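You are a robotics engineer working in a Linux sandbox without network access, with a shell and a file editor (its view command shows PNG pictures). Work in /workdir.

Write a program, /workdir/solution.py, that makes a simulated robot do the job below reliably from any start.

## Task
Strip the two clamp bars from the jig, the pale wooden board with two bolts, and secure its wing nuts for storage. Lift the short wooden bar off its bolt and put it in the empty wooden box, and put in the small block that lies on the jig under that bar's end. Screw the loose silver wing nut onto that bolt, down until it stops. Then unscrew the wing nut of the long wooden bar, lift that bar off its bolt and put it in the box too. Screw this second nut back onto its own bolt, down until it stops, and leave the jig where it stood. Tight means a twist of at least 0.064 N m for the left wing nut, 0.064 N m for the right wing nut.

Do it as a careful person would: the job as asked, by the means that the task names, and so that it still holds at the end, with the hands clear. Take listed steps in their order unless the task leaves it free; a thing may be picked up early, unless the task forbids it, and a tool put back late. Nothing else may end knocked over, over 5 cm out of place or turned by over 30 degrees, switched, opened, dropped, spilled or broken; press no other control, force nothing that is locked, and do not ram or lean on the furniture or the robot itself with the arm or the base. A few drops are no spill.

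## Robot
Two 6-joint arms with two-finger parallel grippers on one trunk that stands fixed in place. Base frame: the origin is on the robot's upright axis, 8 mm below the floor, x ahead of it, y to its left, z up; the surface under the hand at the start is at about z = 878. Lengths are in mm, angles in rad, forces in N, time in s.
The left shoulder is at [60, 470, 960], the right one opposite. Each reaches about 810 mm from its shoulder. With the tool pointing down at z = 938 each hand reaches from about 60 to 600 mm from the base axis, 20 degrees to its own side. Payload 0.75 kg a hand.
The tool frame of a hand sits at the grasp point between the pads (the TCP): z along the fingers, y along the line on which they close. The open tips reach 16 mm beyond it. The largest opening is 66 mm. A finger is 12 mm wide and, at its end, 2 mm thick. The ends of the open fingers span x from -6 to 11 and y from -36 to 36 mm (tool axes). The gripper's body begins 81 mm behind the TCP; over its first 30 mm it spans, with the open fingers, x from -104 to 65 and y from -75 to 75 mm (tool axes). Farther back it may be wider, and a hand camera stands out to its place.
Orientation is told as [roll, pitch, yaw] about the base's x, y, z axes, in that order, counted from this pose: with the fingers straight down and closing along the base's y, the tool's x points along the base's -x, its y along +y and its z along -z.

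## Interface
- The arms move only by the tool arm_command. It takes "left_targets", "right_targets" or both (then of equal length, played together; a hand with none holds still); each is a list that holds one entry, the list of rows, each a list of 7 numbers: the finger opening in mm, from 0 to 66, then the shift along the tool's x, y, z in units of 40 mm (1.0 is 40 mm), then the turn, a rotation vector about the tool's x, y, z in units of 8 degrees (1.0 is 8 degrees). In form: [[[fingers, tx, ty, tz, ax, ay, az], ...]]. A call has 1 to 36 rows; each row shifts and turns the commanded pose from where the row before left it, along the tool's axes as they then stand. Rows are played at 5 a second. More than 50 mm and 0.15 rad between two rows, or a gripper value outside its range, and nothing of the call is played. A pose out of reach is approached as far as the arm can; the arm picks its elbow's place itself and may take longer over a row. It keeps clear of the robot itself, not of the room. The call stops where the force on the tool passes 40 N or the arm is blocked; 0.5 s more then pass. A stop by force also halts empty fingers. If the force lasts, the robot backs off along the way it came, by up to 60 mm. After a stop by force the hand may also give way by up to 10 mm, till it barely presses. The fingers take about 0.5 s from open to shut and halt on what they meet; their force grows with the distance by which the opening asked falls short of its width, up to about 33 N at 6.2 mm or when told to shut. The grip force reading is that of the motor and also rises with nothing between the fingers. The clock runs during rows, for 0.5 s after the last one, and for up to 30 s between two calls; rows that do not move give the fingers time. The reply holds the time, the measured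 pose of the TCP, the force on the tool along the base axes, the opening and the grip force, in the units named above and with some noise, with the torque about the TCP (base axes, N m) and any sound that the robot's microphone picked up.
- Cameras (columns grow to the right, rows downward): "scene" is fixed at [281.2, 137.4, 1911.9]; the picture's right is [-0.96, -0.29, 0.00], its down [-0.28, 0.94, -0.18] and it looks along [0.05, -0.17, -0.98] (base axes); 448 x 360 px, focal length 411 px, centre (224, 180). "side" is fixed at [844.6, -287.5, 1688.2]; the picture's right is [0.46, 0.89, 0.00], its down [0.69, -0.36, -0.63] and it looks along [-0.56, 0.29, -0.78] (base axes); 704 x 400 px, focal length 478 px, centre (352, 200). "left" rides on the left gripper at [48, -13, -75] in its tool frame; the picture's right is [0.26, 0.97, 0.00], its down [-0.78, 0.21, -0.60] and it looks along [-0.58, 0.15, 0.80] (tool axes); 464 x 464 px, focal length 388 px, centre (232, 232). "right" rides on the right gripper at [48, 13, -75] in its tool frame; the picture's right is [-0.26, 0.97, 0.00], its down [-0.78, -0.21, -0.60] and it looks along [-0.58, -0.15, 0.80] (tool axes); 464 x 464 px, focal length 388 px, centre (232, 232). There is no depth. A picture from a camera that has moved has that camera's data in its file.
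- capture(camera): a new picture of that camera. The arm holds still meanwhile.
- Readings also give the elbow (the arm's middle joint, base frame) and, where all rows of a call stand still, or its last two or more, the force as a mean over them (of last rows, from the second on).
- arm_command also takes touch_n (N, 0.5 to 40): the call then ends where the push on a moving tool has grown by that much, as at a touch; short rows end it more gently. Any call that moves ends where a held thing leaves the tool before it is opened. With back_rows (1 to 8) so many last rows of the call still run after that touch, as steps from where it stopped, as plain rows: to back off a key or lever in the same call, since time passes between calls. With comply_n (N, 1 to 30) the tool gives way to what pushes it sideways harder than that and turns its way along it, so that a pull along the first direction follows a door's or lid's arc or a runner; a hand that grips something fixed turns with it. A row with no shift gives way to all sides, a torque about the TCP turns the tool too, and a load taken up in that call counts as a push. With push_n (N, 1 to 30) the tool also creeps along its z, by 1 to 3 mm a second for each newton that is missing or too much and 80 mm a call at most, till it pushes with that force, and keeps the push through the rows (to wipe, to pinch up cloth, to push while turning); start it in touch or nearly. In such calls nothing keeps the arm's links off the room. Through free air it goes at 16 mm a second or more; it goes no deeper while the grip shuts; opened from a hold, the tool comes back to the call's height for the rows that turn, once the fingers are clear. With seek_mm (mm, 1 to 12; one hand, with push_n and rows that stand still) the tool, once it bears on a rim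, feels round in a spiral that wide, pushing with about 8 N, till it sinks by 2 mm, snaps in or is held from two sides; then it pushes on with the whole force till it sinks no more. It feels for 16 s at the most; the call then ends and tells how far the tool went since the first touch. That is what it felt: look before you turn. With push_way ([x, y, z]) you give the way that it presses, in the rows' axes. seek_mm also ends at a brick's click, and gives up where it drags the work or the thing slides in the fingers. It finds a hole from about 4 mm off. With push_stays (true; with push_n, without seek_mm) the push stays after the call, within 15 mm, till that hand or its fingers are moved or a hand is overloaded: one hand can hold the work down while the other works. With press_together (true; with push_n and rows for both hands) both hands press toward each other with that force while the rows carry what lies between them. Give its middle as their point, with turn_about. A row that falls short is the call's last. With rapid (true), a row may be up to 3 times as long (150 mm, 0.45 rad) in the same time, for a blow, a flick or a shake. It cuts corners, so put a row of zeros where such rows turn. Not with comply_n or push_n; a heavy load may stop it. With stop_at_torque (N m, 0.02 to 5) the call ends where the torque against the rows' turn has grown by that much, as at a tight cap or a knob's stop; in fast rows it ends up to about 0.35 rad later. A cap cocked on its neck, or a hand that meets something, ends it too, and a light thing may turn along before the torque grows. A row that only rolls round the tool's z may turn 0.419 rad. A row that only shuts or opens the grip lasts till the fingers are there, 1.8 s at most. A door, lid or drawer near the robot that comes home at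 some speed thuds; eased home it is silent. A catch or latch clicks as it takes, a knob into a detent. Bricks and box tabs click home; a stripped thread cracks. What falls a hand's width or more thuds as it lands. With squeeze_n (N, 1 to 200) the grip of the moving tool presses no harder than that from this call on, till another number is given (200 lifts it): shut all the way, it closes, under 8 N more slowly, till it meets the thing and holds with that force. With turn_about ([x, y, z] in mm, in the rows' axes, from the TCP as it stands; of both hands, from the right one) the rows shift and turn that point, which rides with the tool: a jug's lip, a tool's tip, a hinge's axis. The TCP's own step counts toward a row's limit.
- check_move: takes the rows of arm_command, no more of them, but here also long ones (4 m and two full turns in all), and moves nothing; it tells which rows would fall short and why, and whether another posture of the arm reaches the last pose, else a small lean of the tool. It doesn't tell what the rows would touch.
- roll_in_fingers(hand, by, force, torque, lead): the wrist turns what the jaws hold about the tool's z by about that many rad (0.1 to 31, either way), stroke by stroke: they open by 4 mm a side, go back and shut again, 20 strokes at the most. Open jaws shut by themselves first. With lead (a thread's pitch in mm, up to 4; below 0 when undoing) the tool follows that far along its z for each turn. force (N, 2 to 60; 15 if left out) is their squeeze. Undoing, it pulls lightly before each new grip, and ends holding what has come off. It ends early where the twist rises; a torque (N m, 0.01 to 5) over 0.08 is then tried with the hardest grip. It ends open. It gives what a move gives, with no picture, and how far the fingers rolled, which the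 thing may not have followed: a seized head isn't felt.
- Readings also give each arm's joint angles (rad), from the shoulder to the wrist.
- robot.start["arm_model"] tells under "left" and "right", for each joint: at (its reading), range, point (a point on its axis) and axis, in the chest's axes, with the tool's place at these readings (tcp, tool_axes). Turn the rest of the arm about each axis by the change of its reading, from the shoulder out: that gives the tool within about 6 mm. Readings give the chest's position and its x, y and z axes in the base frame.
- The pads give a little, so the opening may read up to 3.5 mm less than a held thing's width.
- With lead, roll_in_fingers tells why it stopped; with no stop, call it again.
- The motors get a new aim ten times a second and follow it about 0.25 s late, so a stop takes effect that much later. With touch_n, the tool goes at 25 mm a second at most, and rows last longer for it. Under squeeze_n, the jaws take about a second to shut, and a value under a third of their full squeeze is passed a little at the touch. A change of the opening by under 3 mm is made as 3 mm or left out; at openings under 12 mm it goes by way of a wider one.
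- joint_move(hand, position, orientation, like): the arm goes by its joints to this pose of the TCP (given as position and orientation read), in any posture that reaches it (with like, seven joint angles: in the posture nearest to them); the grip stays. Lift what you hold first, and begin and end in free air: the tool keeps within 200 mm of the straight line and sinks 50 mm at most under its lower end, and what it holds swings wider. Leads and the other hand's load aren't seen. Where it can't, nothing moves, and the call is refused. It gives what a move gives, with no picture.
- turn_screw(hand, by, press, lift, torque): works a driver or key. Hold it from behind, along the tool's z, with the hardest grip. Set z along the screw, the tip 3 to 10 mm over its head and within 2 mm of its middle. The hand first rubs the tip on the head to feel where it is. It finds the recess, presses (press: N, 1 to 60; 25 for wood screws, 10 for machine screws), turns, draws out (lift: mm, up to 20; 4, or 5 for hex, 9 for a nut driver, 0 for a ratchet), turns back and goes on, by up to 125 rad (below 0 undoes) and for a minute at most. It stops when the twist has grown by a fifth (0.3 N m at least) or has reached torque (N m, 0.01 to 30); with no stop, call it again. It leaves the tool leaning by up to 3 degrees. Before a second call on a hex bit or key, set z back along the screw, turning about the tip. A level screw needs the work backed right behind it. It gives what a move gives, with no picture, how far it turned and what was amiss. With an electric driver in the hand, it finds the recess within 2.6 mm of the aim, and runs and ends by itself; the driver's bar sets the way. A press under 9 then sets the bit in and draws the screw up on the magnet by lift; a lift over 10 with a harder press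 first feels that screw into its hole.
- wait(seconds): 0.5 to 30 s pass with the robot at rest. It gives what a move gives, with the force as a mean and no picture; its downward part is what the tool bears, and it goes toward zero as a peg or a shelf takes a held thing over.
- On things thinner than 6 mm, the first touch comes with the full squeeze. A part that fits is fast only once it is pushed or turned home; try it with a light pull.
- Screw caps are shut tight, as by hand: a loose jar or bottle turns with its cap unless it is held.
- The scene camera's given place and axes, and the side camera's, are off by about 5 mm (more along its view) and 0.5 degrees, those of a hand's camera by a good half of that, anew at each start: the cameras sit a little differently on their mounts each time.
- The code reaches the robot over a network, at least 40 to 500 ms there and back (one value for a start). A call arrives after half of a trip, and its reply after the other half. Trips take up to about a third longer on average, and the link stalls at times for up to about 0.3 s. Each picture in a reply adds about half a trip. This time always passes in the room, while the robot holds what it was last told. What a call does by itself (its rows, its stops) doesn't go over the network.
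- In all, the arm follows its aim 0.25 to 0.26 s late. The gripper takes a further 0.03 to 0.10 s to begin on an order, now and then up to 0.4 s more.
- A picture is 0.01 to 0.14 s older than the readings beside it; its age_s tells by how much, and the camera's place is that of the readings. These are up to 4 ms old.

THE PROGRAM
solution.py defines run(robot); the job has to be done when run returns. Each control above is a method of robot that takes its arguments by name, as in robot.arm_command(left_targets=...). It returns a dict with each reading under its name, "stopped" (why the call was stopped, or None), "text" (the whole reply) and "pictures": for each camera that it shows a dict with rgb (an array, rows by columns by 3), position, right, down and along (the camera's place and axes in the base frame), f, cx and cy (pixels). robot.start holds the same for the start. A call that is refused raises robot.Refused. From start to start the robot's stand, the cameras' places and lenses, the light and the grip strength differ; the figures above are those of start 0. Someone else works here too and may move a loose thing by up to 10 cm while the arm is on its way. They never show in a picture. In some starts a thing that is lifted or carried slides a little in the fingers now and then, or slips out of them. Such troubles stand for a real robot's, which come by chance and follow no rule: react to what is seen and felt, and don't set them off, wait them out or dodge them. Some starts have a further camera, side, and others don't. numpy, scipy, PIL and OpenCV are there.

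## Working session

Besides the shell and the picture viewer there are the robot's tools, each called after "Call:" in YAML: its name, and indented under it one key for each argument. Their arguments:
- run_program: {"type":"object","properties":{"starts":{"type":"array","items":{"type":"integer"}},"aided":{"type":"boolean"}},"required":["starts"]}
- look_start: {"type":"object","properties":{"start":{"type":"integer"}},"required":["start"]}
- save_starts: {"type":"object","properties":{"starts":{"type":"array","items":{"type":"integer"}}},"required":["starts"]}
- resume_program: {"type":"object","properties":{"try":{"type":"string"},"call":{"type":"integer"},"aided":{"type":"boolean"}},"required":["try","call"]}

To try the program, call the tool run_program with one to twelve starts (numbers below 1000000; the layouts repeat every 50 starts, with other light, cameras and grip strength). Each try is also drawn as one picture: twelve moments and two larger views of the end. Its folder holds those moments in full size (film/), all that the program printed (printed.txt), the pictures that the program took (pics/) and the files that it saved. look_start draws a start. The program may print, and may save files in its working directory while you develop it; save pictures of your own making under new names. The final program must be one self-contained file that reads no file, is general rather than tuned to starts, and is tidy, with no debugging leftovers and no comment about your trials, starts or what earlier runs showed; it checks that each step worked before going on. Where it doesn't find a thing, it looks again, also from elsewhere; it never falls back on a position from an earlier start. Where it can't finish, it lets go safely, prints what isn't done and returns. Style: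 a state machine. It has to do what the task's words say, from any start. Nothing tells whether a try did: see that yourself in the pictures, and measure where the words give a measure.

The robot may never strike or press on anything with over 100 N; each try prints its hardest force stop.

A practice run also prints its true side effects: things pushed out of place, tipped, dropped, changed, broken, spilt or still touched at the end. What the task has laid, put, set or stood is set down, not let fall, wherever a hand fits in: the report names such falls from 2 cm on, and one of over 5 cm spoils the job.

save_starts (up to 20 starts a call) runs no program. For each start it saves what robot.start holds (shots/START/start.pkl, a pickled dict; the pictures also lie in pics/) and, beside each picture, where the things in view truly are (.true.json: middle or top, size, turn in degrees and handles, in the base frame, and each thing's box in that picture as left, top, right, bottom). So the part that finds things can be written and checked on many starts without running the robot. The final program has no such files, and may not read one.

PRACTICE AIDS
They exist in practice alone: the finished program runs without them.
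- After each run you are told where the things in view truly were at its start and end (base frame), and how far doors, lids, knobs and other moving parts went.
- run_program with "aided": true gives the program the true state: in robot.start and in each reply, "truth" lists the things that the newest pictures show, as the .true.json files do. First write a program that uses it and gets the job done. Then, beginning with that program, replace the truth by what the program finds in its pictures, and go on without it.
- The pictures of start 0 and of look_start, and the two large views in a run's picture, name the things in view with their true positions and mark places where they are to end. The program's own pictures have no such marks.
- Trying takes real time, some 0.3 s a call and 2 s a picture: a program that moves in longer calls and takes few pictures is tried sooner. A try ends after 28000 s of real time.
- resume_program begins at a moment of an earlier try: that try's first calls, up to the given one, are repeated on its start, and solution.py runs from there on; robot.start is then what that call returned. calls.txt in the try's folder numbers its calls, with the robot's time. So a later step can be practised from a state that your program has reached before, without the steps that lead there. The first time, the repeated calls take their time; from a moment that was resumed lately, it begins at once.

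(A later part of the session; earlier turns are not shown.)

```bash
cd /workdir; cat src/g_nuts.py src/h_job.py
```

```text
# ---------------------------------------------------------------- turning the nuts

LEAD = PITCH / (2 * np.pi)  # mm for each rad
SPIN = 2.75                 # how far the tool is turned each way at the most
WOUND = ROLL_LIMIT - np.pi / 2      # the spin near which a stroke begins
CLEAR_OF_WINGS = 50.0       # the opening for turning back
HOLDS_TIPS = 22.0           # the least opening with both wing tips between the fingers
DEEP, SHALLOW = 15.0, 24.0  # how far beyond the TCP a nut's underside should lie; deeper in, the fingers are hollow
PRESS, HARD_PRESS = 4.0, 7.0    # how far the aim is put below a gripped nut, to keep the jig from turning
TIGHT, TWIST_NOISE = 0.064, 0.07    # N m


def bolt_stretch(arm, jig, side):
    """How far an arm must stretch to turn a nut at the top of a bolt."""
    return arm.stretch(arm.upright(apply(jig, BOLTS[side] + UP * (THREAD_TOP + 20)), axis=jig[:3, 2]))


def work_place(bench, arms, side):
    """The arm that works a bolt, and where the jig must stand for it: at home, unless that is out of reach."""
    plans = [(np.hypot(x, y) + 15 * bool(x or y) + 4 * max(bolt_stretch(arm, jig, side) - EASY_REACH - 3, 0), arm, jig)
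             for x in np.arange(0, -50, -7.0) for y in np.arange(-20, 91, 10.0) for arm in arms
             for jig in [pose(bench.table[:3, :2] @ (x, y)) @ bench.home]]
    return min(plans, key=lambda plan: plan[0] + bolt_stretch(plan[1], plan[2], side) / 100)[1:]


class Turner:
    """Works one nut along one bolt, holding it by the tips of its wings."""

    def __init__(self, porter, side):
        self.porter, self.bench, self.side = porter, porter.bench, side
        self.nut = self.bench.nuts[side]
        self.arm, self.jig_place = work_place(self.bench, porter.arms, side)
        self.sink = 1.5         # how far below its aim the hand tends to come to rest
        self.climb = 0.0        # how far the nut has gone up the thread, by the count of its turns

    @property
    def height(self):
        return self.bench.height(self.nut)

    def station(self, height, spin, offset=np.zeros(3)):
        """The tool's pose along the bolt, with the point at this offset from the TCP at a height on its axis."""
        seat = self.bench.bolt(self.side, height)
        tool = self.arm.upright(seat[:3, 3], spin, seat[:3, 2]) @ pose(-offset)
        return self.arm.leaned(tool, apply(tool, UP * 12), FULL_REACH)

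    def picture(self):
        """A picture from the working hand, with the helping one masked."""
        helper, hand = self.porter.helper, np.vstack([hand_points(0), hand_points(0) - UP * 60])
        return self.arm.look().without([apply(helper.tool, hand)] if helper else [])

    def look(self, doubt=1.0):
        for _ in range(2):
            if self.bench.see_nut_on_bolt(self.picture(), self.nut, doubt, bool(self.porter.helper)):
                return
            doubt = max(doubt, 3.0)
        raise Missing(self.nut, f"the {self.nut.name} is not where it should be on its bolt")

    def see_bolt(self):
        self.porter.check_load()
        picture = self.picture()
        if not self.bench.see_jig(picture, self.side, 9.0):
            raise Setback(f"the {self.side} bolt is not where it should be")
        return picture

    def approach(self):
        """Brings the open fingers down round the bolt, to just above the nut."""
        self.porter.use(self.arm)
        self.porter.travel(self.station(BOLT_HEIGHT + 35, 0.0))
        self.arm.grip(CLEAR_OF_WINGS)
        self.porter.brace(self.side)
        self.porter.go(self.station(self.height + 42, 0.0), pace=15.0)
        self.look(2.0)

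    @property
    def base(self):
        """Where the nut's underside lies in the tool's frame."""
        return apply(inverse(self.arm.tool), self.nut.pose[:3, 3])

    def centre(self, depth, least=DEEP, most=SHALLOW):
        """Brings the tool's axis onto the nut's, and the nut to a depth in the hand unless it is within limits."""
        arm, base = self.arm, self.base
        slant = np.linalg.norm((arm.tool - self.station(self.height + base[2], arm.spin))[:3, 2])
        if not least < base[2] < most or np.hypot(*base[:2]) > 6 or slant > 0.03:
            above = self.station(self.height + depth + self.sink + 9, arm.spin)
            arm.move(above, CLEAR_OF_WINGS, pace=15.0)
            arm.settle(above, 2.5, 5.0, 2)
            arm.lower(self.station(self.height + depth + self.sink, arm.spin))
            self.sink = np.clip(self.sink + (depth - self.base[2]) / 2, -2.0, 8.0)
        elif np.hypot(*apply(inverse(arm.tool), self.nut.middle)[:2]) > 2.0:
            arm.trim(self.nut.middle, base[2] - 8)

    def grasp(self, way):
        """Turns the open fingers back to the wings' tips, and shuts them. Tells whether they hold the tips."""
        arm = self.arm
        tips = arm.spin + heading(inverse(arm.tool) @ self.nut.pose) + np.pi / 2
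        angle = wrap(tips + way * WOUND, np.pi) - way * WOUND - arm.spin
        if abs(angle) > 0.08:
            arm.send(arm.roll_rows(angle, CLEAR_OF_WINGS))
        if not DEEP - 2.5 < self.base[2] < SHALLOW + 1 or np.hypot(*self.base[:2]) > 5:
            return False
        arm.grip(0)
        if arm.opening < HOLDS_TIPS:
            arm.grip(CLEAR_OF_WINGS)
            return False
        return True

    def let_go(self, way, start, press):
        """Opens after a turn that began at this spin, and winds back for the next."""
        arm, angle = self.arm, self.arm.spin - start
        self.climb -= angle * LEAD
        self.nut.pose = self.nut.pose @ flat_pose(0, 0, -angle * LEAD, -angle)
        arm.send([arm.dip_row(0 if arm.reply["stopped"] else -press, CLEAR_OF_WINGS)]
                 + (arm.roll_rows(-way * np.pi, CLEAR_OF_WINGS) if way * arm.spin > np.pi - ROLL_LIMIT else []))

    def stroke(self, way, press=PRESS, rate=0.41, most=np.pi):
        """Turns the nut by up to half a turn: down for way 1, up for way -1. Tells whether that went smoothly."""
        arm = self.arm
        if not self.grasp(way):
            return False
        start = arm.spin
        angle = way * min(most, np.pi if way * start < SPIN - np.pi else np.pi / 2 - way * start)
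        stopped = (arm.send([arm.dip_row(press, 0)])
                   or arm.send(arm.roll_rows(angle, 0, angle * LEAD, rate)))
        smooth = not stopped and arm.opening > HOLDS_TIPS
        self.let_go(way, start, press)
        return smooth

    def run_to(self, goal, way):
        """Spins the nut along the free part of the thread, until it has passed a height.

        Its height is told by the count of its turns, and by what all pictures say of where it began.
        """
        origins = [self.height - self.climb]
        while way * (np.median(origins) + self.climb - goal) > 0:
            self.centre(20 - way)
            if self.stroke(way) and way * (np.median(origins) + self.climb - goal) > 0:
                self.stroke(way)
            self.look()
            origins.append(self.height - self.climb)
            if abs(wrap(heading(self.bench.jig) - heading(self.jig_place))) > 0.35:
                raise Setback("the jig has turned with the nut")
            if way * (np.median(origins[-3:]) - np.median(origins)) > 3 or len(origins) > 60:
                raise Setback(f"the {self.nut.name} does not follow the thread")

    def feel(self, opening):
        """Turns the hand a short step clockwise, and tells the twist against it."""
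        self.arm.send(self.arm.roll_rows(0.25, opening))
        return -self.arm.twist

    def tighten(self):
        """Turns the nut on in short steps, until the twist that it takes shows that it is tight."""
        arm, twists, tight = self.arm, [], False
        idle = np.mean([self.feel(CLEAR_OF_WINGS) for _ in range(10)])
        for _ in range(12):
            self.centre(19, DEEP, 22)
            if self.grasp(1):
                start = arm.spin
                arm.send([arm.dip_row(PRESS, 0)])
                while not tight and arm.opening > HOLDS_TIPS and arm.spin < min(start + 2.9, SPIN - 0.2):
                    twists.append(self.feel(0) - idle)
                    tight = any(np.mean(twists[-count:]) > TIGHT + TWIST_NOISE / np.sqrt(count)
                                for count in range(5, len(twists) + 1))
                arm.grip(CLEAR_OF_WINGS)
                self.let_go(1, start, PRESS)
            self.look()
            if tight:
                return
        raise Setback(f"the {self.nut.name} does not come to a stop")

    def loosen(self):
        """Breaks the nut free, slowly and while pressing the jig down."""
        for _ in range(2):
            self.centre(19, DEEP, 22)
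            self.stroke(-1, HARD_PRESS, 0.1, 0.7)
            self.look()

    def tug(self, target):
        """Moves the gripped nut a little, and takes a picture."""
        arm = self.arm
        for _ in range(2):
            if np.linalg.norm((arm.tool - target)[:3, 3]) > 5:
                arm.move(arm.leaned(target, reach=FULL_REACH), pace=5.0)
        self.nut.pose = arm.tool @ self.nut.held
        return self.picture()

    def leaves_bolt(self):
        """Lifts the gripped nut and moves it aside. Tells whether the bolt is seen to stay behind."""
        arm, bench = self.arm, self.bench
        bench.see_jig(self.tug(arm.tool), self.side, 9.0)
        top = bench.bolt(self.side, BOLT_HEIGHT)
        bolt = bench.fit_bolt(self.tug(pose(top[:3, 2] * 17) @ arm.tool), self.side, raised(top, 4), (2, 2, 6))
        rise, lifted = max((bolt.pose - top)[2, 3], 0), arm.tool
        if bolt.support < 0.45 or rise > 5 or self.height - rise < THREAD_TOP + 6:
            return False
        picture = self.tug(lifted @ pose((-9, -6 * arm.mirror, -2)))
        stayed, followed = (bench.fit_bolt(picture, self.side, guess, (0.7, 0.7, 2))
                            for guess in (bolt.pose, arm.tool @ inverse(lifted) @ bolt.pose))
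        if followed.merit > stayed.merit:
            arm.move(lifted, pace=5.0)
        return stayed.merit >= followed.merit

    def comes_off(self):
        """Tries the gripped nut with a light pull. Keeps it in the hand if it is free, and else lets go of it."""
        arm, nut, down = self.arm, self.nut, self.arm.tool
        if self.leaves_bolt():
            self.porter.load, nut.bolt = nut, None
            self.porter.check_load()
            return True
        arm.lower(down, 2.0)
        nut.pose, nut.bolt = self.bench.bolt(self.side, THREAD_TOP - 1), self.side
        self.porter.load = nut.held = None
        arm.send([[CLEAR_OF_WINGS] + [0] * 6] + arm.roll_rows(-np.sign(arm.spin) * np.pi, CLEAR_OF_WINGS))
        return False

    def take_off(self):
        """Turns the nut out of the last of the thread, and lifts it away."""
        arm, nut = self.arm, self.nut
        for _ in range(8):
            self.centre(20, 17, 23)
            if self.grasp(-1):
                nut.held = inverse(arm.tool) @ nut.pose
                arm.send(arm.roll_rows(-SPIN - arm.spin, 0))
                if self.comes_off():
                    return
            self.look()
        raise Setback(f"the {nut.name} does not come off")

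    def line_up(self):
        """Brings the held nut onto the bolt's axis, just above its top."""
        arm, nut = self.arm, self.nut
        above = self.station(THREAD_TOP + 15, -SPIN, nut.held[:3, 3])
        arm.move(above, pace=10.0)
        arm.settle(above, 2.0, 4.0, 3)
        for _ in range(2):
            seen = self.bench.see_held(self.see_bolt(), nut, arm.tool)
            if not seen or np.hypot(*nut.held[:2, 2]) > 0.1 or (abs(nut.held[:2, 3]) > (3, 1)).any():
                raise Setback(f"the {nut.name} sits askew in the hand")
            arm.lower(self.station(THREAD_TOP + 6, -SPIN, nut.held[:3, 3]), 0.5)

    def put_on(self):
        """Fetches the loose nut, sets it on the bolt and starts it on the thread."""
        arm, nut, porter = self.arm, self.nut, self.porter
        porter.take(nut, lambda hand, grip: 0.0 if hand is arm and grip.lean == 0 else NEVER)
        porter.travel(self.station(THREAD_TOP + 20, -SPIN, nut.held[:3, 3]))
        porter.brace(self.side)
        for _ in range(3):
            self.line_up()
            arm.lower(self.station(THREAD_TOP - 1, -SPIN, nut.held[:3, 3]), 5.0)
            arm.send([arm.dip_row(2, 0)] + arm.roll_rows(SPIN - arm.spin, 0, 1.2, 0.3))
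            if not self.comes_off():
                return self.look()
        raise Setback(f"the {nut.name} does not take the thread")

# ---------------------------------------------------------------- the job

TABLE_HEIGHT = 872.0        # roughly; the pictures tell it better
TRIES = 8


class State(Enum):
    SURVEY = "find the jig, the bars and the box"
    STOW_SHORT_BAR = "put the short bar in the box"
    STOW_BLOCK = "put the block in the box"
    SCREW_RIGHT_NUT = "screw the loose nut down"
    FREE_LEFT_NUT = "unscrew the long bar's nut"
    STOW_LONG_BAR = "put the long bar in the box"
    SCREW_LEFT_NUT = "screw the second nut back down"
    RESTORE_JIG = "leave the jig where it stood"
    DONE = "done"

    @property
    def following(self):
        return list(State)[list(State).index(self) + 1]


class Job:
    """The state machine. A state's action returns once its step is seen to have worked, or raises a Setback."""

    def __init__(self, robot):
        self.robot = robot
        self.bench = bench = Bench()
        self.porter = Porter(robot, bench)
        self.cameras = cycle(name for name in ("scene", "side", "left") if name in robot.start["pictures"])
        self.actions = {
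            State.SURVEY: self.survey,
            State.STOW_SHORT_BAR: lambda: self.stow(bench.short_bar),
            State.STOW_BLOCK: lambda: self.stow(bench.block),
            State.SCREW_RIGHT_NUT: lambda: self.screw_down("right"),
            State.FREE_LEFT_NUT: lambda: self.unscrew("left"),
            State.STOW_LONG_BAR: lambda: self.stow(bench.long_bar),
            State.SCREW_LEFT_NUT: lambda: self.screw_down("left"),
            State.RESTORE_JIG: self.restore_jig,
        }

    def run(self):
        state, setbacks = State.SURVEY, Counter()
        while state is not State.DONE and setbacks[state] < TRIES:
            if self.attempt(self.actions[state], state.value):
                state = state.following
            else:
                setbacks[state] += 1
        while not self.attempt(lambda: self.porter.use(None), "clear the hands") and self.porter.load:
            self.porter.let_down()
        while state is not State.DONE:
            print("not done:", state.value)
            state = state.following

    def attempt(self, action, purpose):
        """Sets down whatever a hand still holds, and then acts. Tells whether that worked."""
        try:
            if self.porter.load:
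                self.porter.set_aside()
            action()
        except (Setback, self.robot.Refused, np.linalg.LinAlgError) as trouble:
            print(f"setback while trying to {purpose}: {trouble}")
            if isinstance(trouble, Missing):
                trouble.thing.missing = True
            return False
        return True

    def survey(self):
        bench, porter = self.bench, self.porter
        for arm in porter.arms:
            arm.move(arm.parked)
        picture = porter.overview(next(self.cameras))
        jig = bench.find_board(picture, TABLE_HEIGHT)
        if jig is None:
            raise Setback("the jig is not to be seen")
        bench.table = flat_pose(*jig[:2, 3], jig[2, 3] - BOARD_ON_TABLE[2, 3], heading(jig))
        bench.home = bench.jig = jig = bench.on_table(jig)
        boxes = bench.find_box(picture)
        for arm in porter.arms[::-1]:
            porter.use(arm)
            for point, distance, slant in ((0, 0, 0), 420, 0.0), ((-10, -80, 0), 270, 0.3):
                picture = porter.view(apply(jig, point), distance, heading(jig) - arm.mirror * slant)
                if not (arm.calibrate_mount(picture) and arm.calibrate_joints(picture, JIG_SHAPE, jig)):
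                    raise Setback(f"the {arm.side} hand does not see the jig")
            if arm.side == "right" and not any(self.see_box(box) for box in boxes):
                raise Setback("the box is not to be seen")
        if not all(bench.see_on_bolt(picture, bar) for bar in (bench.long_bar, bench.short_bar)):
            raise Setback("the bars are not to be seen on their bolts")
        bench.box_from_above = bench.box
        for fit in bench.box_near(porter.overview(), bench.box, 20)[:1]:
            bench.box_from_above = fit.pose
        ends = apply(bench.short_bar.pose, [(-30, 0, 0), (30, 0, 0)])
        bench.block.pose = bench.resting(bench.block, ends[[np.argmax(ends[:, 2] - bench.ground(ends))]], 0.0)[0]
        bench.nuts["left"].bolt, bench.nuts["left"].pose = "left", bench.bolt("left", THREAD_END)
        bench.block.missing = bench.nuts["right"].missing = True

    def see_box(self, guess):
        picture = self.porter.view_box(guess)
        return self.bench.see_box(picture, guess, 25) or self.bench.see_box(picture, guess, 110)

    def check_jig(self, side):
        bench, porter = self.bench, self.porter
        point = bench.bolt(side)[:3, 3]
        porter.use(porter.nearest_arm(point))
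        for distance, reach in (270, 24), (400, 60), (430, 111):
            if bench.see_jig(porter.view(point, distance, heading(bench.jig) - porter.arm.mirror * 0.3), side, reach):
                return
        raise Setback("the jig is not where it was")

    def locate(self, thing):
        """Looks for a thing that is missing, first on its bolt if it may be there."""
        bench, porter = self.bench, self.porter
        if thing.missing and thing.home_bolt and (thing.is_nut or thing.bolt or thing.pose is None):
            point = bench.bolt(thing.home_bolt, THREAD_END)[:3, 3]
            picture = porter.view(point, NEAR_VIEW + thing.size[0] / 2)
            thing.missing = not (bench.see_jig(picture, thing.home_bolt, 9.0) and bench.see_on_bolt(picture, thing))
        if thing.missing:
            thing.bolt = None
            porter.find(thing, bench.bolt("right")[:3, 3] if thing.pose is None else thing.middle)
            thing.missing = False

    def bring_jig(self, goal, side, shift, angle):
        """Sees to it that a bolt stands where it does with the jig at a pose, and that the jig is turned so."""
        bench = self.bench
        for attempt in range(7):
            self.check_jig(side)
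            miss = step_between(bench.bolt(side), goal @ pose(BOLTS[side]))
            leeway = 1.0 if attempt < 4 else 2.0
            if abs(miss[5]) > angle * leeway and abs(miss[5]) * 150 > np.hypot(*miss[:2]):
                self.porter.swing_jig(np.clip(miss[5], -0.25, 0.25))
            elif np.hypot(*miss[:2]) > shift * leeway:
                self.porter.drag_jig(side, miss[:3])
            else:
                return
        raise Setback("the jig does not stay where it is slid")

    def set_up(self, side):
        """Has the jig stand where a hand can work this bolt."""
        self.bench.box_moved(self.porter.overview())
        turner = Turner(self.porter, side)
        far = bolt_stretch(turner.arm, self.bench.jig, side) > EASY_REACH + 10
        self.bring_jig(turner.jig_place, side, 6.0 if far else 20.0, 0.25)
        return turner

    def stow(self, thing):
        self.set_up(thing.home_bolt or "right")
        self.locate(thing)
        if not self.bench.in_box(thing):
            self.porter.stow(thing)

    def screw_down(self, side):
        turner, nut = self.set_up(side), self.bench.nuts[side]
        self.locate(nut)
        if nut.face:
            self.porter.stand_up(nut)
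        if nut.bolt:
            turner.approach()
        else:
            turner.put_on()
        turner.run_to(THREAD_END + 2, 1)
        turner.tighten()

    def unscrew(self, side):
        turner, nut = self.set_up(side), self.bench.nuts[side]
        self.locate(nut)
        if nut.bolt:
            turner.approach()
            turner.loosen()
            turner.run_to(THREAD_TOP - 1, -1)
            turner.take_off()
            self.porter.set_aside()

    def restore_jig(self):
        self.bring_jig(self.bench.home, "left", 7.0, 0.05)


def run(robot):
    Job(robot).run()
```

```bash
cd /workdir; cat src/f_move.py
```

```text
# ---------------------------------------------------------------- choosing grips

LEANS = np.arange(-40, 41, 5.0)     # degrees about the line on which the fingers close
TIP_GAP = 3.5                       # how far the fingertips stay above a thing's underside
PLAY, LEAST_PLAY = 16.0, 8.0        # how much wider than a thing the fingers open, to take it and to let it go
LANE = flat_pose(-8, 18, BOX_FLOOR, np.radians(75))     # the part of the box that is kept free for the long bar
NEVER = np.inf


def crowding(room):
    return np.where(room < 2, NEVER, 3 * np.maximum(12 - room, 0) ** 2 - 0.2 * np.minimum(room, 40))


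class Grip:
    """One way to hold a thing: across one of its level axes, with the hand leaned about that axis.

    tool is the hand's pose in the thing's frame. For a toppled nut the fingertips go right down to the ground.
    """

    def __init__(self, thing, axis, sign, lean, offset=0.0):
        by_hub = thing.is_nut and axis == 1
        self.thing, self.lean = thing, lean
        self.width = NUT_HUB if by_hub else thing.size[axis]
        self.makeshift = by_hub or offset != 0      # good only for moving the thing to where there is more room
        self.cost = lean ** 2 / 5 + offset ** 2
        closing = sign * np.eye(3)[axis]
        along = turn(closing * np.radians(lean)) @ -UP
        tool = pose(rotation=np.column_stack([np.cross(closing, along), closing, along])) @ pose(-UP * (FINGERTIP - 4))
        lowest = min(apply(tool, hand_points(0)[:8]), key=lambda point: point[2])
        if thing.is_nut and thing.face:
            self.tool = pose(-lowest * (0, 1, 1)) @ tool
        else:
            self.tool = pose((offset, 0, TIP_GAP + thing.is_nut - lowest[2])) @ tool

    def costs(self, bench, arm, places, rise=20.0, play=PLAY):
        """How awkward it is for an arm to hold the thing so at each of these poses, and to rise from there."""
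        tools = places @ self.tool
        able = arm.reaches(tools, rise)
        costs = np.full(len(tools), NEVER)
        if able.any():
            points = apply(tools[able], np.vstack([hand_points(self.width + play), hand_points(self.width)[:8]]))
            floor = np.minimum(bench.headroom(places[able, None, :3, 3]), 0) - 2
            costs[able] = np.where(bench.headroom(points) < floor, NEVER, self.cost + arm.roll_for(tools[able]) ** 2
                                   + crowding(bench.room(points, self.thing)))
        return costs


def grips_for(thing, makeshift):
    axes = [0] if thing.is_nut and thing.face else [axis for axis in (0, 1) if thing.size[axis] + PLAY < OPEN]
    grips = [Grip(thing, axis, sign, lean, offset) for axis in axes for sign in (-1, 1) for lean in LEANS
             for offset in (0, -20, 20, -40, 40) if abs(offset) < thing.size[0] / 2.5]
    return sorted((grip for grip in grips if makeshift or not grip.makeshift), key=lambda grip: grip.cost)


def best_grips(bench, arm, offers, places):
    """For each pose the least cost and the grip for it, out of offers of grips with a cost of their own."""
    best, chosen = np.full(len(places), NEVER), np.full(len(places), None)
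    for grip, extra in offers.items():
        unsettled = np.flatnonzero(best > grip.cost + extra)
        costs = grip.costs(bench, arm, places[unsettled]) + extra
        better = costs < best[unsettled]
        best[unsettled[better]], chosen[unsettled[better]] = costs[better], grip
    return best, chosen


def free_places(bench, thing):
    """Poses on the board where a thing can be set down for a while, and how cramped or near the edge each is."""
    margin = 20 + thing.size[0] / 20
    xs, ys = (np.linspace(margin - half, half - margin, int(half / 7)) for half in BOARD_SIZE[:2] / 2)
    places = np.concatenate(grid(bench.jig, xs, ys, np.radians(np.arange(0, 360, 15))))
    places = places[bench.inland(places[:, :3, 3]) > 0]
    rim = np.minimum(bench.inset(places[:, :3, 3]), bench.inland(places[:, :3, 3]) + 15)
    costs = (crowding(bench.room(apply(places, thing.underside), thing) - 4)
             + np.maximum(20 + thing.size[0] / 6 - rim, 0) ** 2 / 2)
    return places[costs < NEVER], costs[costs < NEVER]


def box_places(bench, thing):
    """Poses for a thing in the box, on its floor or else on what lies there, and how cramped each is."""
    lane, layers = bench.box @ LANE, (0.0, BLOCK_SIZE[2])
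    if thing is bench.long_bar:
        steps = np.arange(-8, 8.1, 4.0)
        places = grid(lane, steps, steps, np.radians([-8, 0, 8, 172, 180, 188]), layers)
    else:
        step, twist = (14.0, 45) if thing is bench.block else (5.0, 15)
        places = grid(raised(bench.box, BOX_FLOOR), np.arange(-35, 35.1, step), np.arange(-70, 70.1, 14.0),
                      np.radians(np.arange(0, 360, twist)))
    places = np.concatenate(places)
    points = apply(places, thing.underside + UP * 6)
    room = bench.room(points, thing)
    if thing is not bench.long_bar:
        room = np.minimum(room, gap(points, lane, bench.long_bar.corners))
    costs = crowding(np.minimum(room, 12)) + 600 * (places[:, 2, 3] > lane[2, 3] + 7)
    return places[costs < NEVER], costs[costs < NEVER]


def fingertip_poses(tip, bearings, leans):
    """Poses of the tool with the shut fingertips on a point, for bearings and leans in degrees."""
    return np.array([pose(tip, turn(UP * bearing) @ turn([0, -lean, 0]) @ TOOL_DOWN @ turn(UP * spin)) @ FROM_FINGERTIP
                     for bearing in np.radians(bearings) for lean in np.radians(leans)
                     for spin in np.radians(range(0, 360, 30))])


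def rake_shifts(bench, thing):
    """Level shifts that take a thing away from what hems it in and from the board's edge, the best first."""
    on_board = bench.over_board(thing.middle)
    ways = turn(np.outer(np.radians(range(0, 360, 5)), UP))[:, 0]
    shifts = ways[:, None] * np.arange(0, 26 if on_board else 61, 5.0)[:, None]
    points = apply(thing.pose, thing.underside + UP * 6) + shifts[:, :, None]
    edge = bench.inset(points) * (1 if on_board else -1)
    rooms = np.stack([bench.room(points[..., None, :], thing), edge]).clip(max=30)
    least = np.minimum.accumulate(rooms.min(-1), axis=-1)
    free = (least > np.minimum(least[..., :1], 2) - 3).all(0) & (bench.inland(thing.middle + shifts) > -15)
    gains = (rooms - rooms[:, :, :1]).sum(0).mean(-1) - np.linalg.norm(shifts, axis=-1) / 30
    useful = free & (gains > 0)
    return shifts[useful][np.argsort(-gains[useful])]


def rake_plan(bench, arms, thing):
    """The arm, its first pose and the shift with which the shut fingertips move a thing clear.

    They push a nut from behind, and rest on top of anything else.
    """
    tip = apply(thing.pose, UP * (4 if thing.is_nut else thing.size[2]))
    tools, hand = fingertip_poses(tip, range(0, 360, 45), range(0, 31, 15)), hand_points(0)
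    for shift in rake_shifts(bench, thing)[::3]:
        run_up = 22 * unit(shift) * thing.is_nut
        path = np.array([pose(offset) @ tools for offset in np.linspace(-run_up, shift - run_up, 3)])
        points = np.hstack([apply(poses, hand) for poses in path])
        room = np.where(bench.headroom(points) > -5, bench.room(points, thing), 0)
        costs = np.array([np.where(arm.reaches(path, 20).all(0), crowding(room) + 900 * tools[:, 2, 2], NEVER)
                          + arm.roll_for(tools) ** 2 + 20 * abs(tools[:, :3, 0] @ unit(shift)) for arm in arms])
        if costs.min() < NEVER:
            number, best = np.unravel_index(costs.argmin(), costs.shape)
            return arms[number], path[0, best], shift
    raise Missing(thing, f"no hand can get hold of the {thing.name}")


def brace_pose(bench, arm, side):
    """A pose with the shut fingers on a near corner of the board, clear of a hand that turns above a bolt."""
    edges = apply(bench.jig, [[(x, y, 0) for x in range(-76, -30, 6)] for y in (-163, 140)])
    tools = np.concatenate([fingertip_poses(edge[np.argmax(bench.inland(edge) > -12)], range(-90, 91, 15), range(10, 51, 10))
                            for edge in edges])
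    tools = tools[arm.reaches(tools, 75)]
    hand = hand_points(0)
    points = apply(tools, hand)
    away = np.linalg.norm(apply(inverse(bench.bolt(side)), points)[..., :2], axis=-1).min(-1) - TURNING_HAND
    room = np.minimum(bench.room(points), bench.headroom(points[:, hand[:, 2] < -20]) - 10)
    spare = np.minimum(away, room).clip(max=30) - 10 * tools[:, 2, 2]
    return tools[np.argmax(spare)] if (np.minimum(away, room) > 15).any() else None


# ---------------------------------------------------------------- fetching and carrying

CLEARANCE = 16.0
EMPTY = 7.5         # with a smaller opening than this the fingers hold nothing
BRACE_FORCE, RAKE_FORCE = 12.0, 4.0
NEAR_VIEW, SEARCH_VIEW, BOX_VIEW = 175.0, 250.0, 330.0      # how far the camera is from what it looks at


class Porter:
    """Finds, picks up, carries and sets down the loose things, with one hand at a time."""

    def __init__(self, robot, bench):
        self.robot, self.bench = robot, bench
        self.arms = [Arm(robot, "left"), Arm(robot, "right")]
        self.arm = self.load = None
        self.helper = None          # the other arm, while it holds the jig down

    def use(self, arm):
        """Parks the hand that was at work, to make way for this one."""
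        if self.arm not in (arm, None):
            self.travel(self.arm.parked)
        self.arm = arm

    def brace(self, side):
        """Has the other hand hold the jig down while this one works a bolt, where there is room for both."""
        helper = next(arm for arm in self.arms if arm is not self.arm)
        post = brace_pose(self.bench, helper, side)
        if self.helper is None and post is not None:
            self.helper = helper
            helper.move(raised(post, 70), 0)
            helper.move(raised(post, 15), pace=15.0)
            helper.settle(raised(post, 15), 3.0, 5.0, 2)
            helper.move(post, pace=8.0)
            helper.send([[0] * 7] * 8, push_n=BRACE_FORCE, push_way=helper.downward, push_stays=True)

    def unbrace(self):
        helper, self.helper = self.helper, None
        if helper:
            helper.move(raised(helper.tool, 85), pace=15.0)
            helper.move(helper.parked)

    def lift_needed(self, tools):
        """How much higher than these poses the hand and its load are clear of everything."""
        points = hand_points(self.arm.opening)
        if self.load:
            points = np.vstack([points, apply(self.load.held, self.load.underside)])
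        points = apply(np.array(tools), points).reshape(-1, 3)
        lift = max(0.0, CLEARANCE - self.bench.headroom(points))
        while self.bench.room(points + UP * lift) < CLEARANCE:
            lift += 4.0
        return lift

    def go(self, target, **options):
        stopped = self.arm.move(self.arm.leaned(target, reach=EASY_REACH + 10), **options)
        self.check_load()
        if stopped and "reach" not in stopped and "left the tool" not in stopped:
            raise Setback(f"the {self.arm.side} hand was {stopped}")

    def travel(self, target):
        """Rises as far as needed, and crosses over to a pose or to the first clear place above it."""
        self.unbrace()
        arm, start = self.arm, self.arm.tool
        target = raised(target, self.lift_needed([target]))
        path = [start] + [arm.tool_at(joints) for joints in arm.path(arm.joints, arm.joints_for(target), 15.0)]
        low = [tool[2, 3] + lift for tool in path for lift in [self.lift_needed([tool])] if lift > 0]
        level = max(low, default=-np.inf)
        if level > start[2, 3]:
            self.go(raised(start, level - start[2, 3] + 3), pace=20.0)
        self.go(raised(target, max(level - target[2, 3], 0)))
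        if level > target[2, 3] + 5:
            self.go(target)

    def view(self, point, distance, bearing=None):
        self.travel(self.arm.view_pose(point, distance, bearing))
        if self.arm.opening < OPEN - 4:
            self.arm.grip(OPEN)
        return self.arm.look()

    def view_box(self, box):
        self.use(self.arms[1])
        return self.view(apply(box, (0, -40, BOX_SIZE[2])), BOX_VIEW, heading(self.bench.table) + np.pi / 2)

    def overview(self, camera="scene"):
        return Picture(self.robot.capture(camera=camera)["pictures"][camera])

    def nearest_arm(self, point):
        return min(self.arms, key=lambda arm: np.linalg.norm(point - arm.shoulder) - 120 * (arm is self.arm))

    def find(self, thing, centre):
        """Looks for a loose thing at a place, and then from places farther and farther around it."""
        centre = np.r_[centre[:2], self.bench.ground(centre)]
        spots = [centre + self.bench.table[:3, :3] @ (x, y, 0) for x in (0, -110, 110) for y in (0, -110, 110, -220, 220)]
        spots = [spot for spot in spots if self.bench.inland(spot) > -TABLE_LIP]
        for spot in sorted(spots, key=lambda spot: np.linalg.norm(spot - centre) + 0.6 * np.linalg.norm(spot[:2])):
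            self.use(self.nearest_arm(spot))
            if self.bench.see_lying(self.view(spot, SEARCH_VIEW), thing, spot):
                if self.bench.confirm(self.view(thing.middle, NEAR_VIEW + thing.size[0] / 3), thing):
                    return
        thing.pose = None
        raise Setback(f"the {thing.name} is nowhere to be seen")

    def check_load(self):
        load = self.load
        if load:
            load.pose = self.arm.tool @ load.held
            if self.arm.opening < EMPTY or "left the tool" in (self.arm.reply["stopped"] or ""):
                self.arm.grip(0)
                if self.arm.opening < EMPTY:
                    self.load = load.held = None
                    self.arm.grip(30)
                    raise Missing(load, f"the {load.name} slipped out of the hand")

    def pick(self, arm, grip):
        thing, bench = grip.thing, self.bench
        thing.misses += 1
        self.use(arm)
        axes = (thing.pose @ grip.tool)[:3, :3]
        self.travel(arm.facing(thing.middle + axes[:, 0] * thing.size[0] / 5, NEAR_VIEW + thing.size[0] / 3, axes))
        if arm.opening < OPEN - 4:
            arm.grip(OPEN)
        if not bench.see_again(arm.look(), thing):
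            raise Missing(thing, f"the {thing.name} is no longer where it was")
        arm.grip(grip.width + PLAY)
        self.travel(raised(thing.pose @ grip.tool, 30))
        close = raised(thing.pose @ grip.tool, thing.size[2] + 3)
        self.go(close, pace=15.0)
        arm.settle(close, 2.0, 4.0, 3)
        if (arm.tool - close)[2, 3] > 15:
            raise Missing(thing, f"something is in the way to the {thing.name}")
        if not bench.see_again(arm.look(), thing, 10 if thing.is_nut else 4) and thing.is_nut:
            raise Missing(thing, f"the {thing.name} is no longer where it was")
        arm.lower(thing.pose @ grip.tool)
        arm.grip(0)
        if not -4 < arm.opening - grip.width < 2:
            arm.grip(grip.width + PLAY)
            raise Missing(thing, f"the fingers did not close on the {thing.name}")
        self.load, thing.held = thing, inverse(arm.tool) @ thing.pose
        thing.held[1, 3] = thing.misses = 0
        if thing.bolt:
            way = bench.jig[:3, 2] * (BOLT_HEIGHT + 12 - bench.height(thing))
            self.go(pose(way) @ arm.tool, pace=5.0)
            thing.bolt = None

    def rake(self, thing):
        """Slides a thing that cannot be gripped to where there is more room."""
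        thing.misses = 0
        arm, tool, shift = rake_plan(self.bench, self.arms, thing)
        self.use(arm)
        self.travel(raised(tool, 30))
        arm.grip(0)
        arm.settle(raised(tool, 15), 2.0, 4.0, 3)
        arm.lower(tool)
        press = {} if thing.is_nut else {"push_n": RAKE_FORCE, "push_way": arm.downward}
        arm.send([[0] * 7] * 8, **press)
        arm.move(pose(shift) @ arm.tool, pace=4.0, **press)
        arm.move(raised(arm.tool, 25), pace=8.0)
        thing.pose = pose(shift) @ thing.pose

    def put(self, place, play=PLAY):
        """Sets the load down at a pose, and lets go of it."""
        arm, thing = self.arm, self.load
        self.travel(raised(place @ inverse(thing.held), 25))
        self.bench.see_held(arm.look(), thing, arm.tool)
        target = place @ inverse(thing.held)
        self.go(raised(target, 18), pace=15.0)
        arm.settle(raised(target, 18), 2.0, 15.0, 2)
        self.check_load()
        arm.lower(target, 3.0)
        self.check_load()
        if (arm.tool - target)[2, 3] > 17:
            raise Setback(f"something is in the way of the {thing.name}")
        self.release(play)

    def release(self, play):
        thing = self.load
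        self.arm.grip(min(self.arm.opening + play, OPEN))
        thing.held = self.load = None
        thing.pose = self.bench.resting(thing, thing.pose[None, :3, 3], heading(thing.pose))[0]

    def let_down(self):
        """Lowers the load onto whatever is under it, and lets go of it."""
        points = apply(self.load.pose, self.load.underside)[None]
        self.arm.lower(raised(self.arm.tool, (self.bench.relief(points, self.load) - points[..., 2]).max()), 3.0)
        self.release(PLAY)

    def set_aside(self):
        """Sets the load down on a roomy part of the board that is easy to reach."""
        arm, thing = self.arm, self.load
        places = free_places(self.bench, thing)[0]
        tools = places @ inverse(thing.held)
        room = self.bench.room(apply(tools, hand_points(OPEN)[::3]), thing)
        rim = self.bench.inset(places[:, :3, 3])
        costs = (np.linalg.norm((tools - arm.tool)[:, :3, 3], axis=1) + 30 * abs(arm.roll_for(tools))
                 - 5 * np.minimum(room, 35) - 3 * np.minimum(rim, 50) + 10 * np.maximum(arm.stretch(tools) - EASY_REACH + 15, 0))
        self.put(places[np.argmin(costs)])

    def plan(self, thing, wanted, grips):
        """The cost, the arm and the grip for taking a thing, and where to set it down for a new grip, if need be."""
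        bench, rise = self.bench, 60.0 if thing.bolt else 20.0
        here = {arm: {grip: grip.costs(bench, arm, thing.pose[None], rise)[0] for grip in grips} for arm in self.arms}
        there = {arm: {grip: NEVER if grip.makeshift else wanted(arm, grip) for grip in grips} for arm in self.arms}
        plans = [(here[arm][grip] + there[arm][grip], arm, grip, None) for arm in self.arms for grip in grips]
        if min(plan[0] for plan in plans) > 300:
            places, cramped = free_places(bench, thing)
            onward = np.min([best_grips(bench, arm, there[arm], places)[0] for arm in self.arms], axis=0)
            onward += cramped + 300 + np.linalg.norm(places[:, :3, 3] - thing.middle, axis=1) / 50
            places, onward = places[onward < NEVER], onward[onward < NEVER]
            for arm in self.arms if len(places) else []:
                costs, chosen = best_grips(bench, arm, here[arm], places)
                best = np.argmin(costs + onward)
                plans.append((costs[best] + onward[best], arm, chosen[best], places[best]))
        return min(plans, key=lambda plan: plan[0])

    def take(self, thing, wanted):
        """Gets a thing into a hand, by way of the other hand where need be.

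        wanted(arm, grip) tells the cost of going on with that grip.
        """
        for _ in range(3):
            cost, arm, grip, place = self.plan(thing, wanted, grips_for(thing, makeshift=False))
            if cost == NEVER:
                cost, arm, grip, place = self.plan(thing, wanted, grips_for(thing, makeshift=True))
            if cost == NEVER and thing.bolt:
                raise Missing(thing, f"no hand can get hold of the {thing.name}")
            if cost == NEVER or (thing.misses > 1 and not thing.bolt):
                self.rake(thing)
                raise Missing(thing, f"the {thing.name} had to be slid clear first")
            self.pick(arm, grip)
            if place is None:
                return grip
            self.put(place)
        raise Setback(f"the {thing.name} does not come within reach")

    def stow(self, thing):
        """Puts a thing in the box."""
        bench = self.bench

        def best_place(arm, grip, places, cramped):
            costs = grip.costs(bench, arm, places, 60.0, LEAST_PLAY) + cramped
            return (costs.min(), places[np.argmin(costs)]) if len(places) else (NEVER, None)

        choice = box_places(bench, thing)
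        grip = self.take(thing, lambda arm, grip: best_place(arm, grip, *choice)[0] / 2)
        slot = inverse(bench.box) @ best_place(self.arm, grip, *choice)[1]
        for _ in range(2):
            self.travel(raised(bench.box @ slot @ grip.tool, BOX_SIZE[2] + 15))
            if not bench.box_moved(self.overview()):
                break
        if self.arm.stretch(bench.box @ slot @ grip.tool) > FULL_REACH:
            raise Setback("the box has been moved out of this hand's reach")
        self.put(bench.box @ slot, LEAST_PLAY)
        place, picture = thing.pose, self.view_box(bench.box)
        bench.see_box(picture, bench.box, 20, support=0.6)
        thing.pose = place
        bench.see_again(picture, thing)
        if not bench.in_box(thing):
            raise Missing(thing, f"the {thing.name} does not lie in the box")

    def stand_up(self, nut):
        """Takes a toppled nut with the hand leaned one way, and lets it settle with the hand leaned the other."""
        bench, rim = self.bench, apply(TOPPLED, (0, NUT_SIZE[1] / 2, 1))
        places, cramped = free_places(bench, nut)
        roomy = bench.over_board(places[:, :3, 3], 45)
        places = places[roomy] @ pose(rim + UP, turn([np.radians(72), 0, 0])) @ pose(-rim)

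        def costs(arm, grip):
            return grip.costs(bench, arm, places) + cramped[roomy] if grip.tool[1, 2] < -0.4 else np.array([NEVER])

        grip = self.take(nut, lambda arm, grip: costs(arm, grip).min())
        self.put(places[np.argmin(costs(self.arm, grip))])
        self.find(nut, nut.middle)
        if nut.face:
            raise Setback(f"the {nut.name} fell back on its side")

    def drag_jig(self, side, shift):
        """Pinches the top of a bolt and drags the jig by it."""
        bench, shift = self.bench, shift * (1, 1, 0)
        pinch = bench.bolt(side, BOLT_HEIGHT - (8 if bench.nuts[side].bolt else 13))
        ends = [pinch[:3, 3], pinch[:3, 3] + shift]
        arm = min(self.arms, key=lambda arm: np.linalg.norm(ends - arm.shoulder, axis=1).max())
        self.use(arm)
        far = max(ends, key=lambda end: np.linalg.norm(end - arm.shoulder))
        tool = arm.leaned(arm.upright(far) @ FROM_FINGERTIP, far, EASY_REACH - 15)
        hold = inverse(bench.jig) @ pose(ends[0] - far) @ tool
        self.travel(raised(bench.jig @ hold, 30))
        arm.grip(44)
        if not bench.see_jig(arm.look(), side, 9.0):
            raise Setback(f"the {side} bolt is not where it should be")
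        arm.settle(raised(bench.jig @ hold, 12), 2.0, 4.0, 3)
        arm.lower(bench.jig @ hold)
        arm.grip(0)
        if arm.opening > 2:
            target = pose(shift) @ arm.tool
            arm.move(target, pace=4.0)
            arm.settle(target, 2.0, 5.0, 2)
            bench.place_jig(pose(shift) @ bench.jig)
        arm.grip(44)

    def swing_jig(self, angle):
        """Turns the jig about its right end, by pushing its left end along with the shut fingers."""
        bench, arm, way = self.bench, self.arms[0], np.sign(angle)
        pivot, edge = apply(bench.jig, [(0, -150, 0), (way * BOARD_SIZE[0] / 2, 140, -BOARD_SIZE[2] + 2 - 3 * (way > 0))])
        push = -way * unit(bench.jig[:3, 0] * (1, 1, 0))
        edge[2] += 3 * (bench.inland(edge) < -15)
        self.use(arm)
        start, end = (arm.leaned(pose(tip, turn(UP * heading(bench.jig)) @ TOOL_DOWN) @ FROM_FINGERTIP, tip,
                                 EASY_REACH - 15)
                      for tip in (edge - 22 * push, edge + (290 * abs(angle) - 6) * push))
        self.travel(raised(start, 30))
        arm.grip(0)
        arm.settle(raised(start, 15), 3.0, 5.0, 2)
        arm.lower(start, 3.0)
        arm.move(end, pace=4.0)
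        arm.move(pose(10 * (UP - push)) @ arm.tool, pace=8.0)
        bench.place_jig(pose(pivot, turn(UP * angle)) @ pose(-pivot) @ bench.jig)
```

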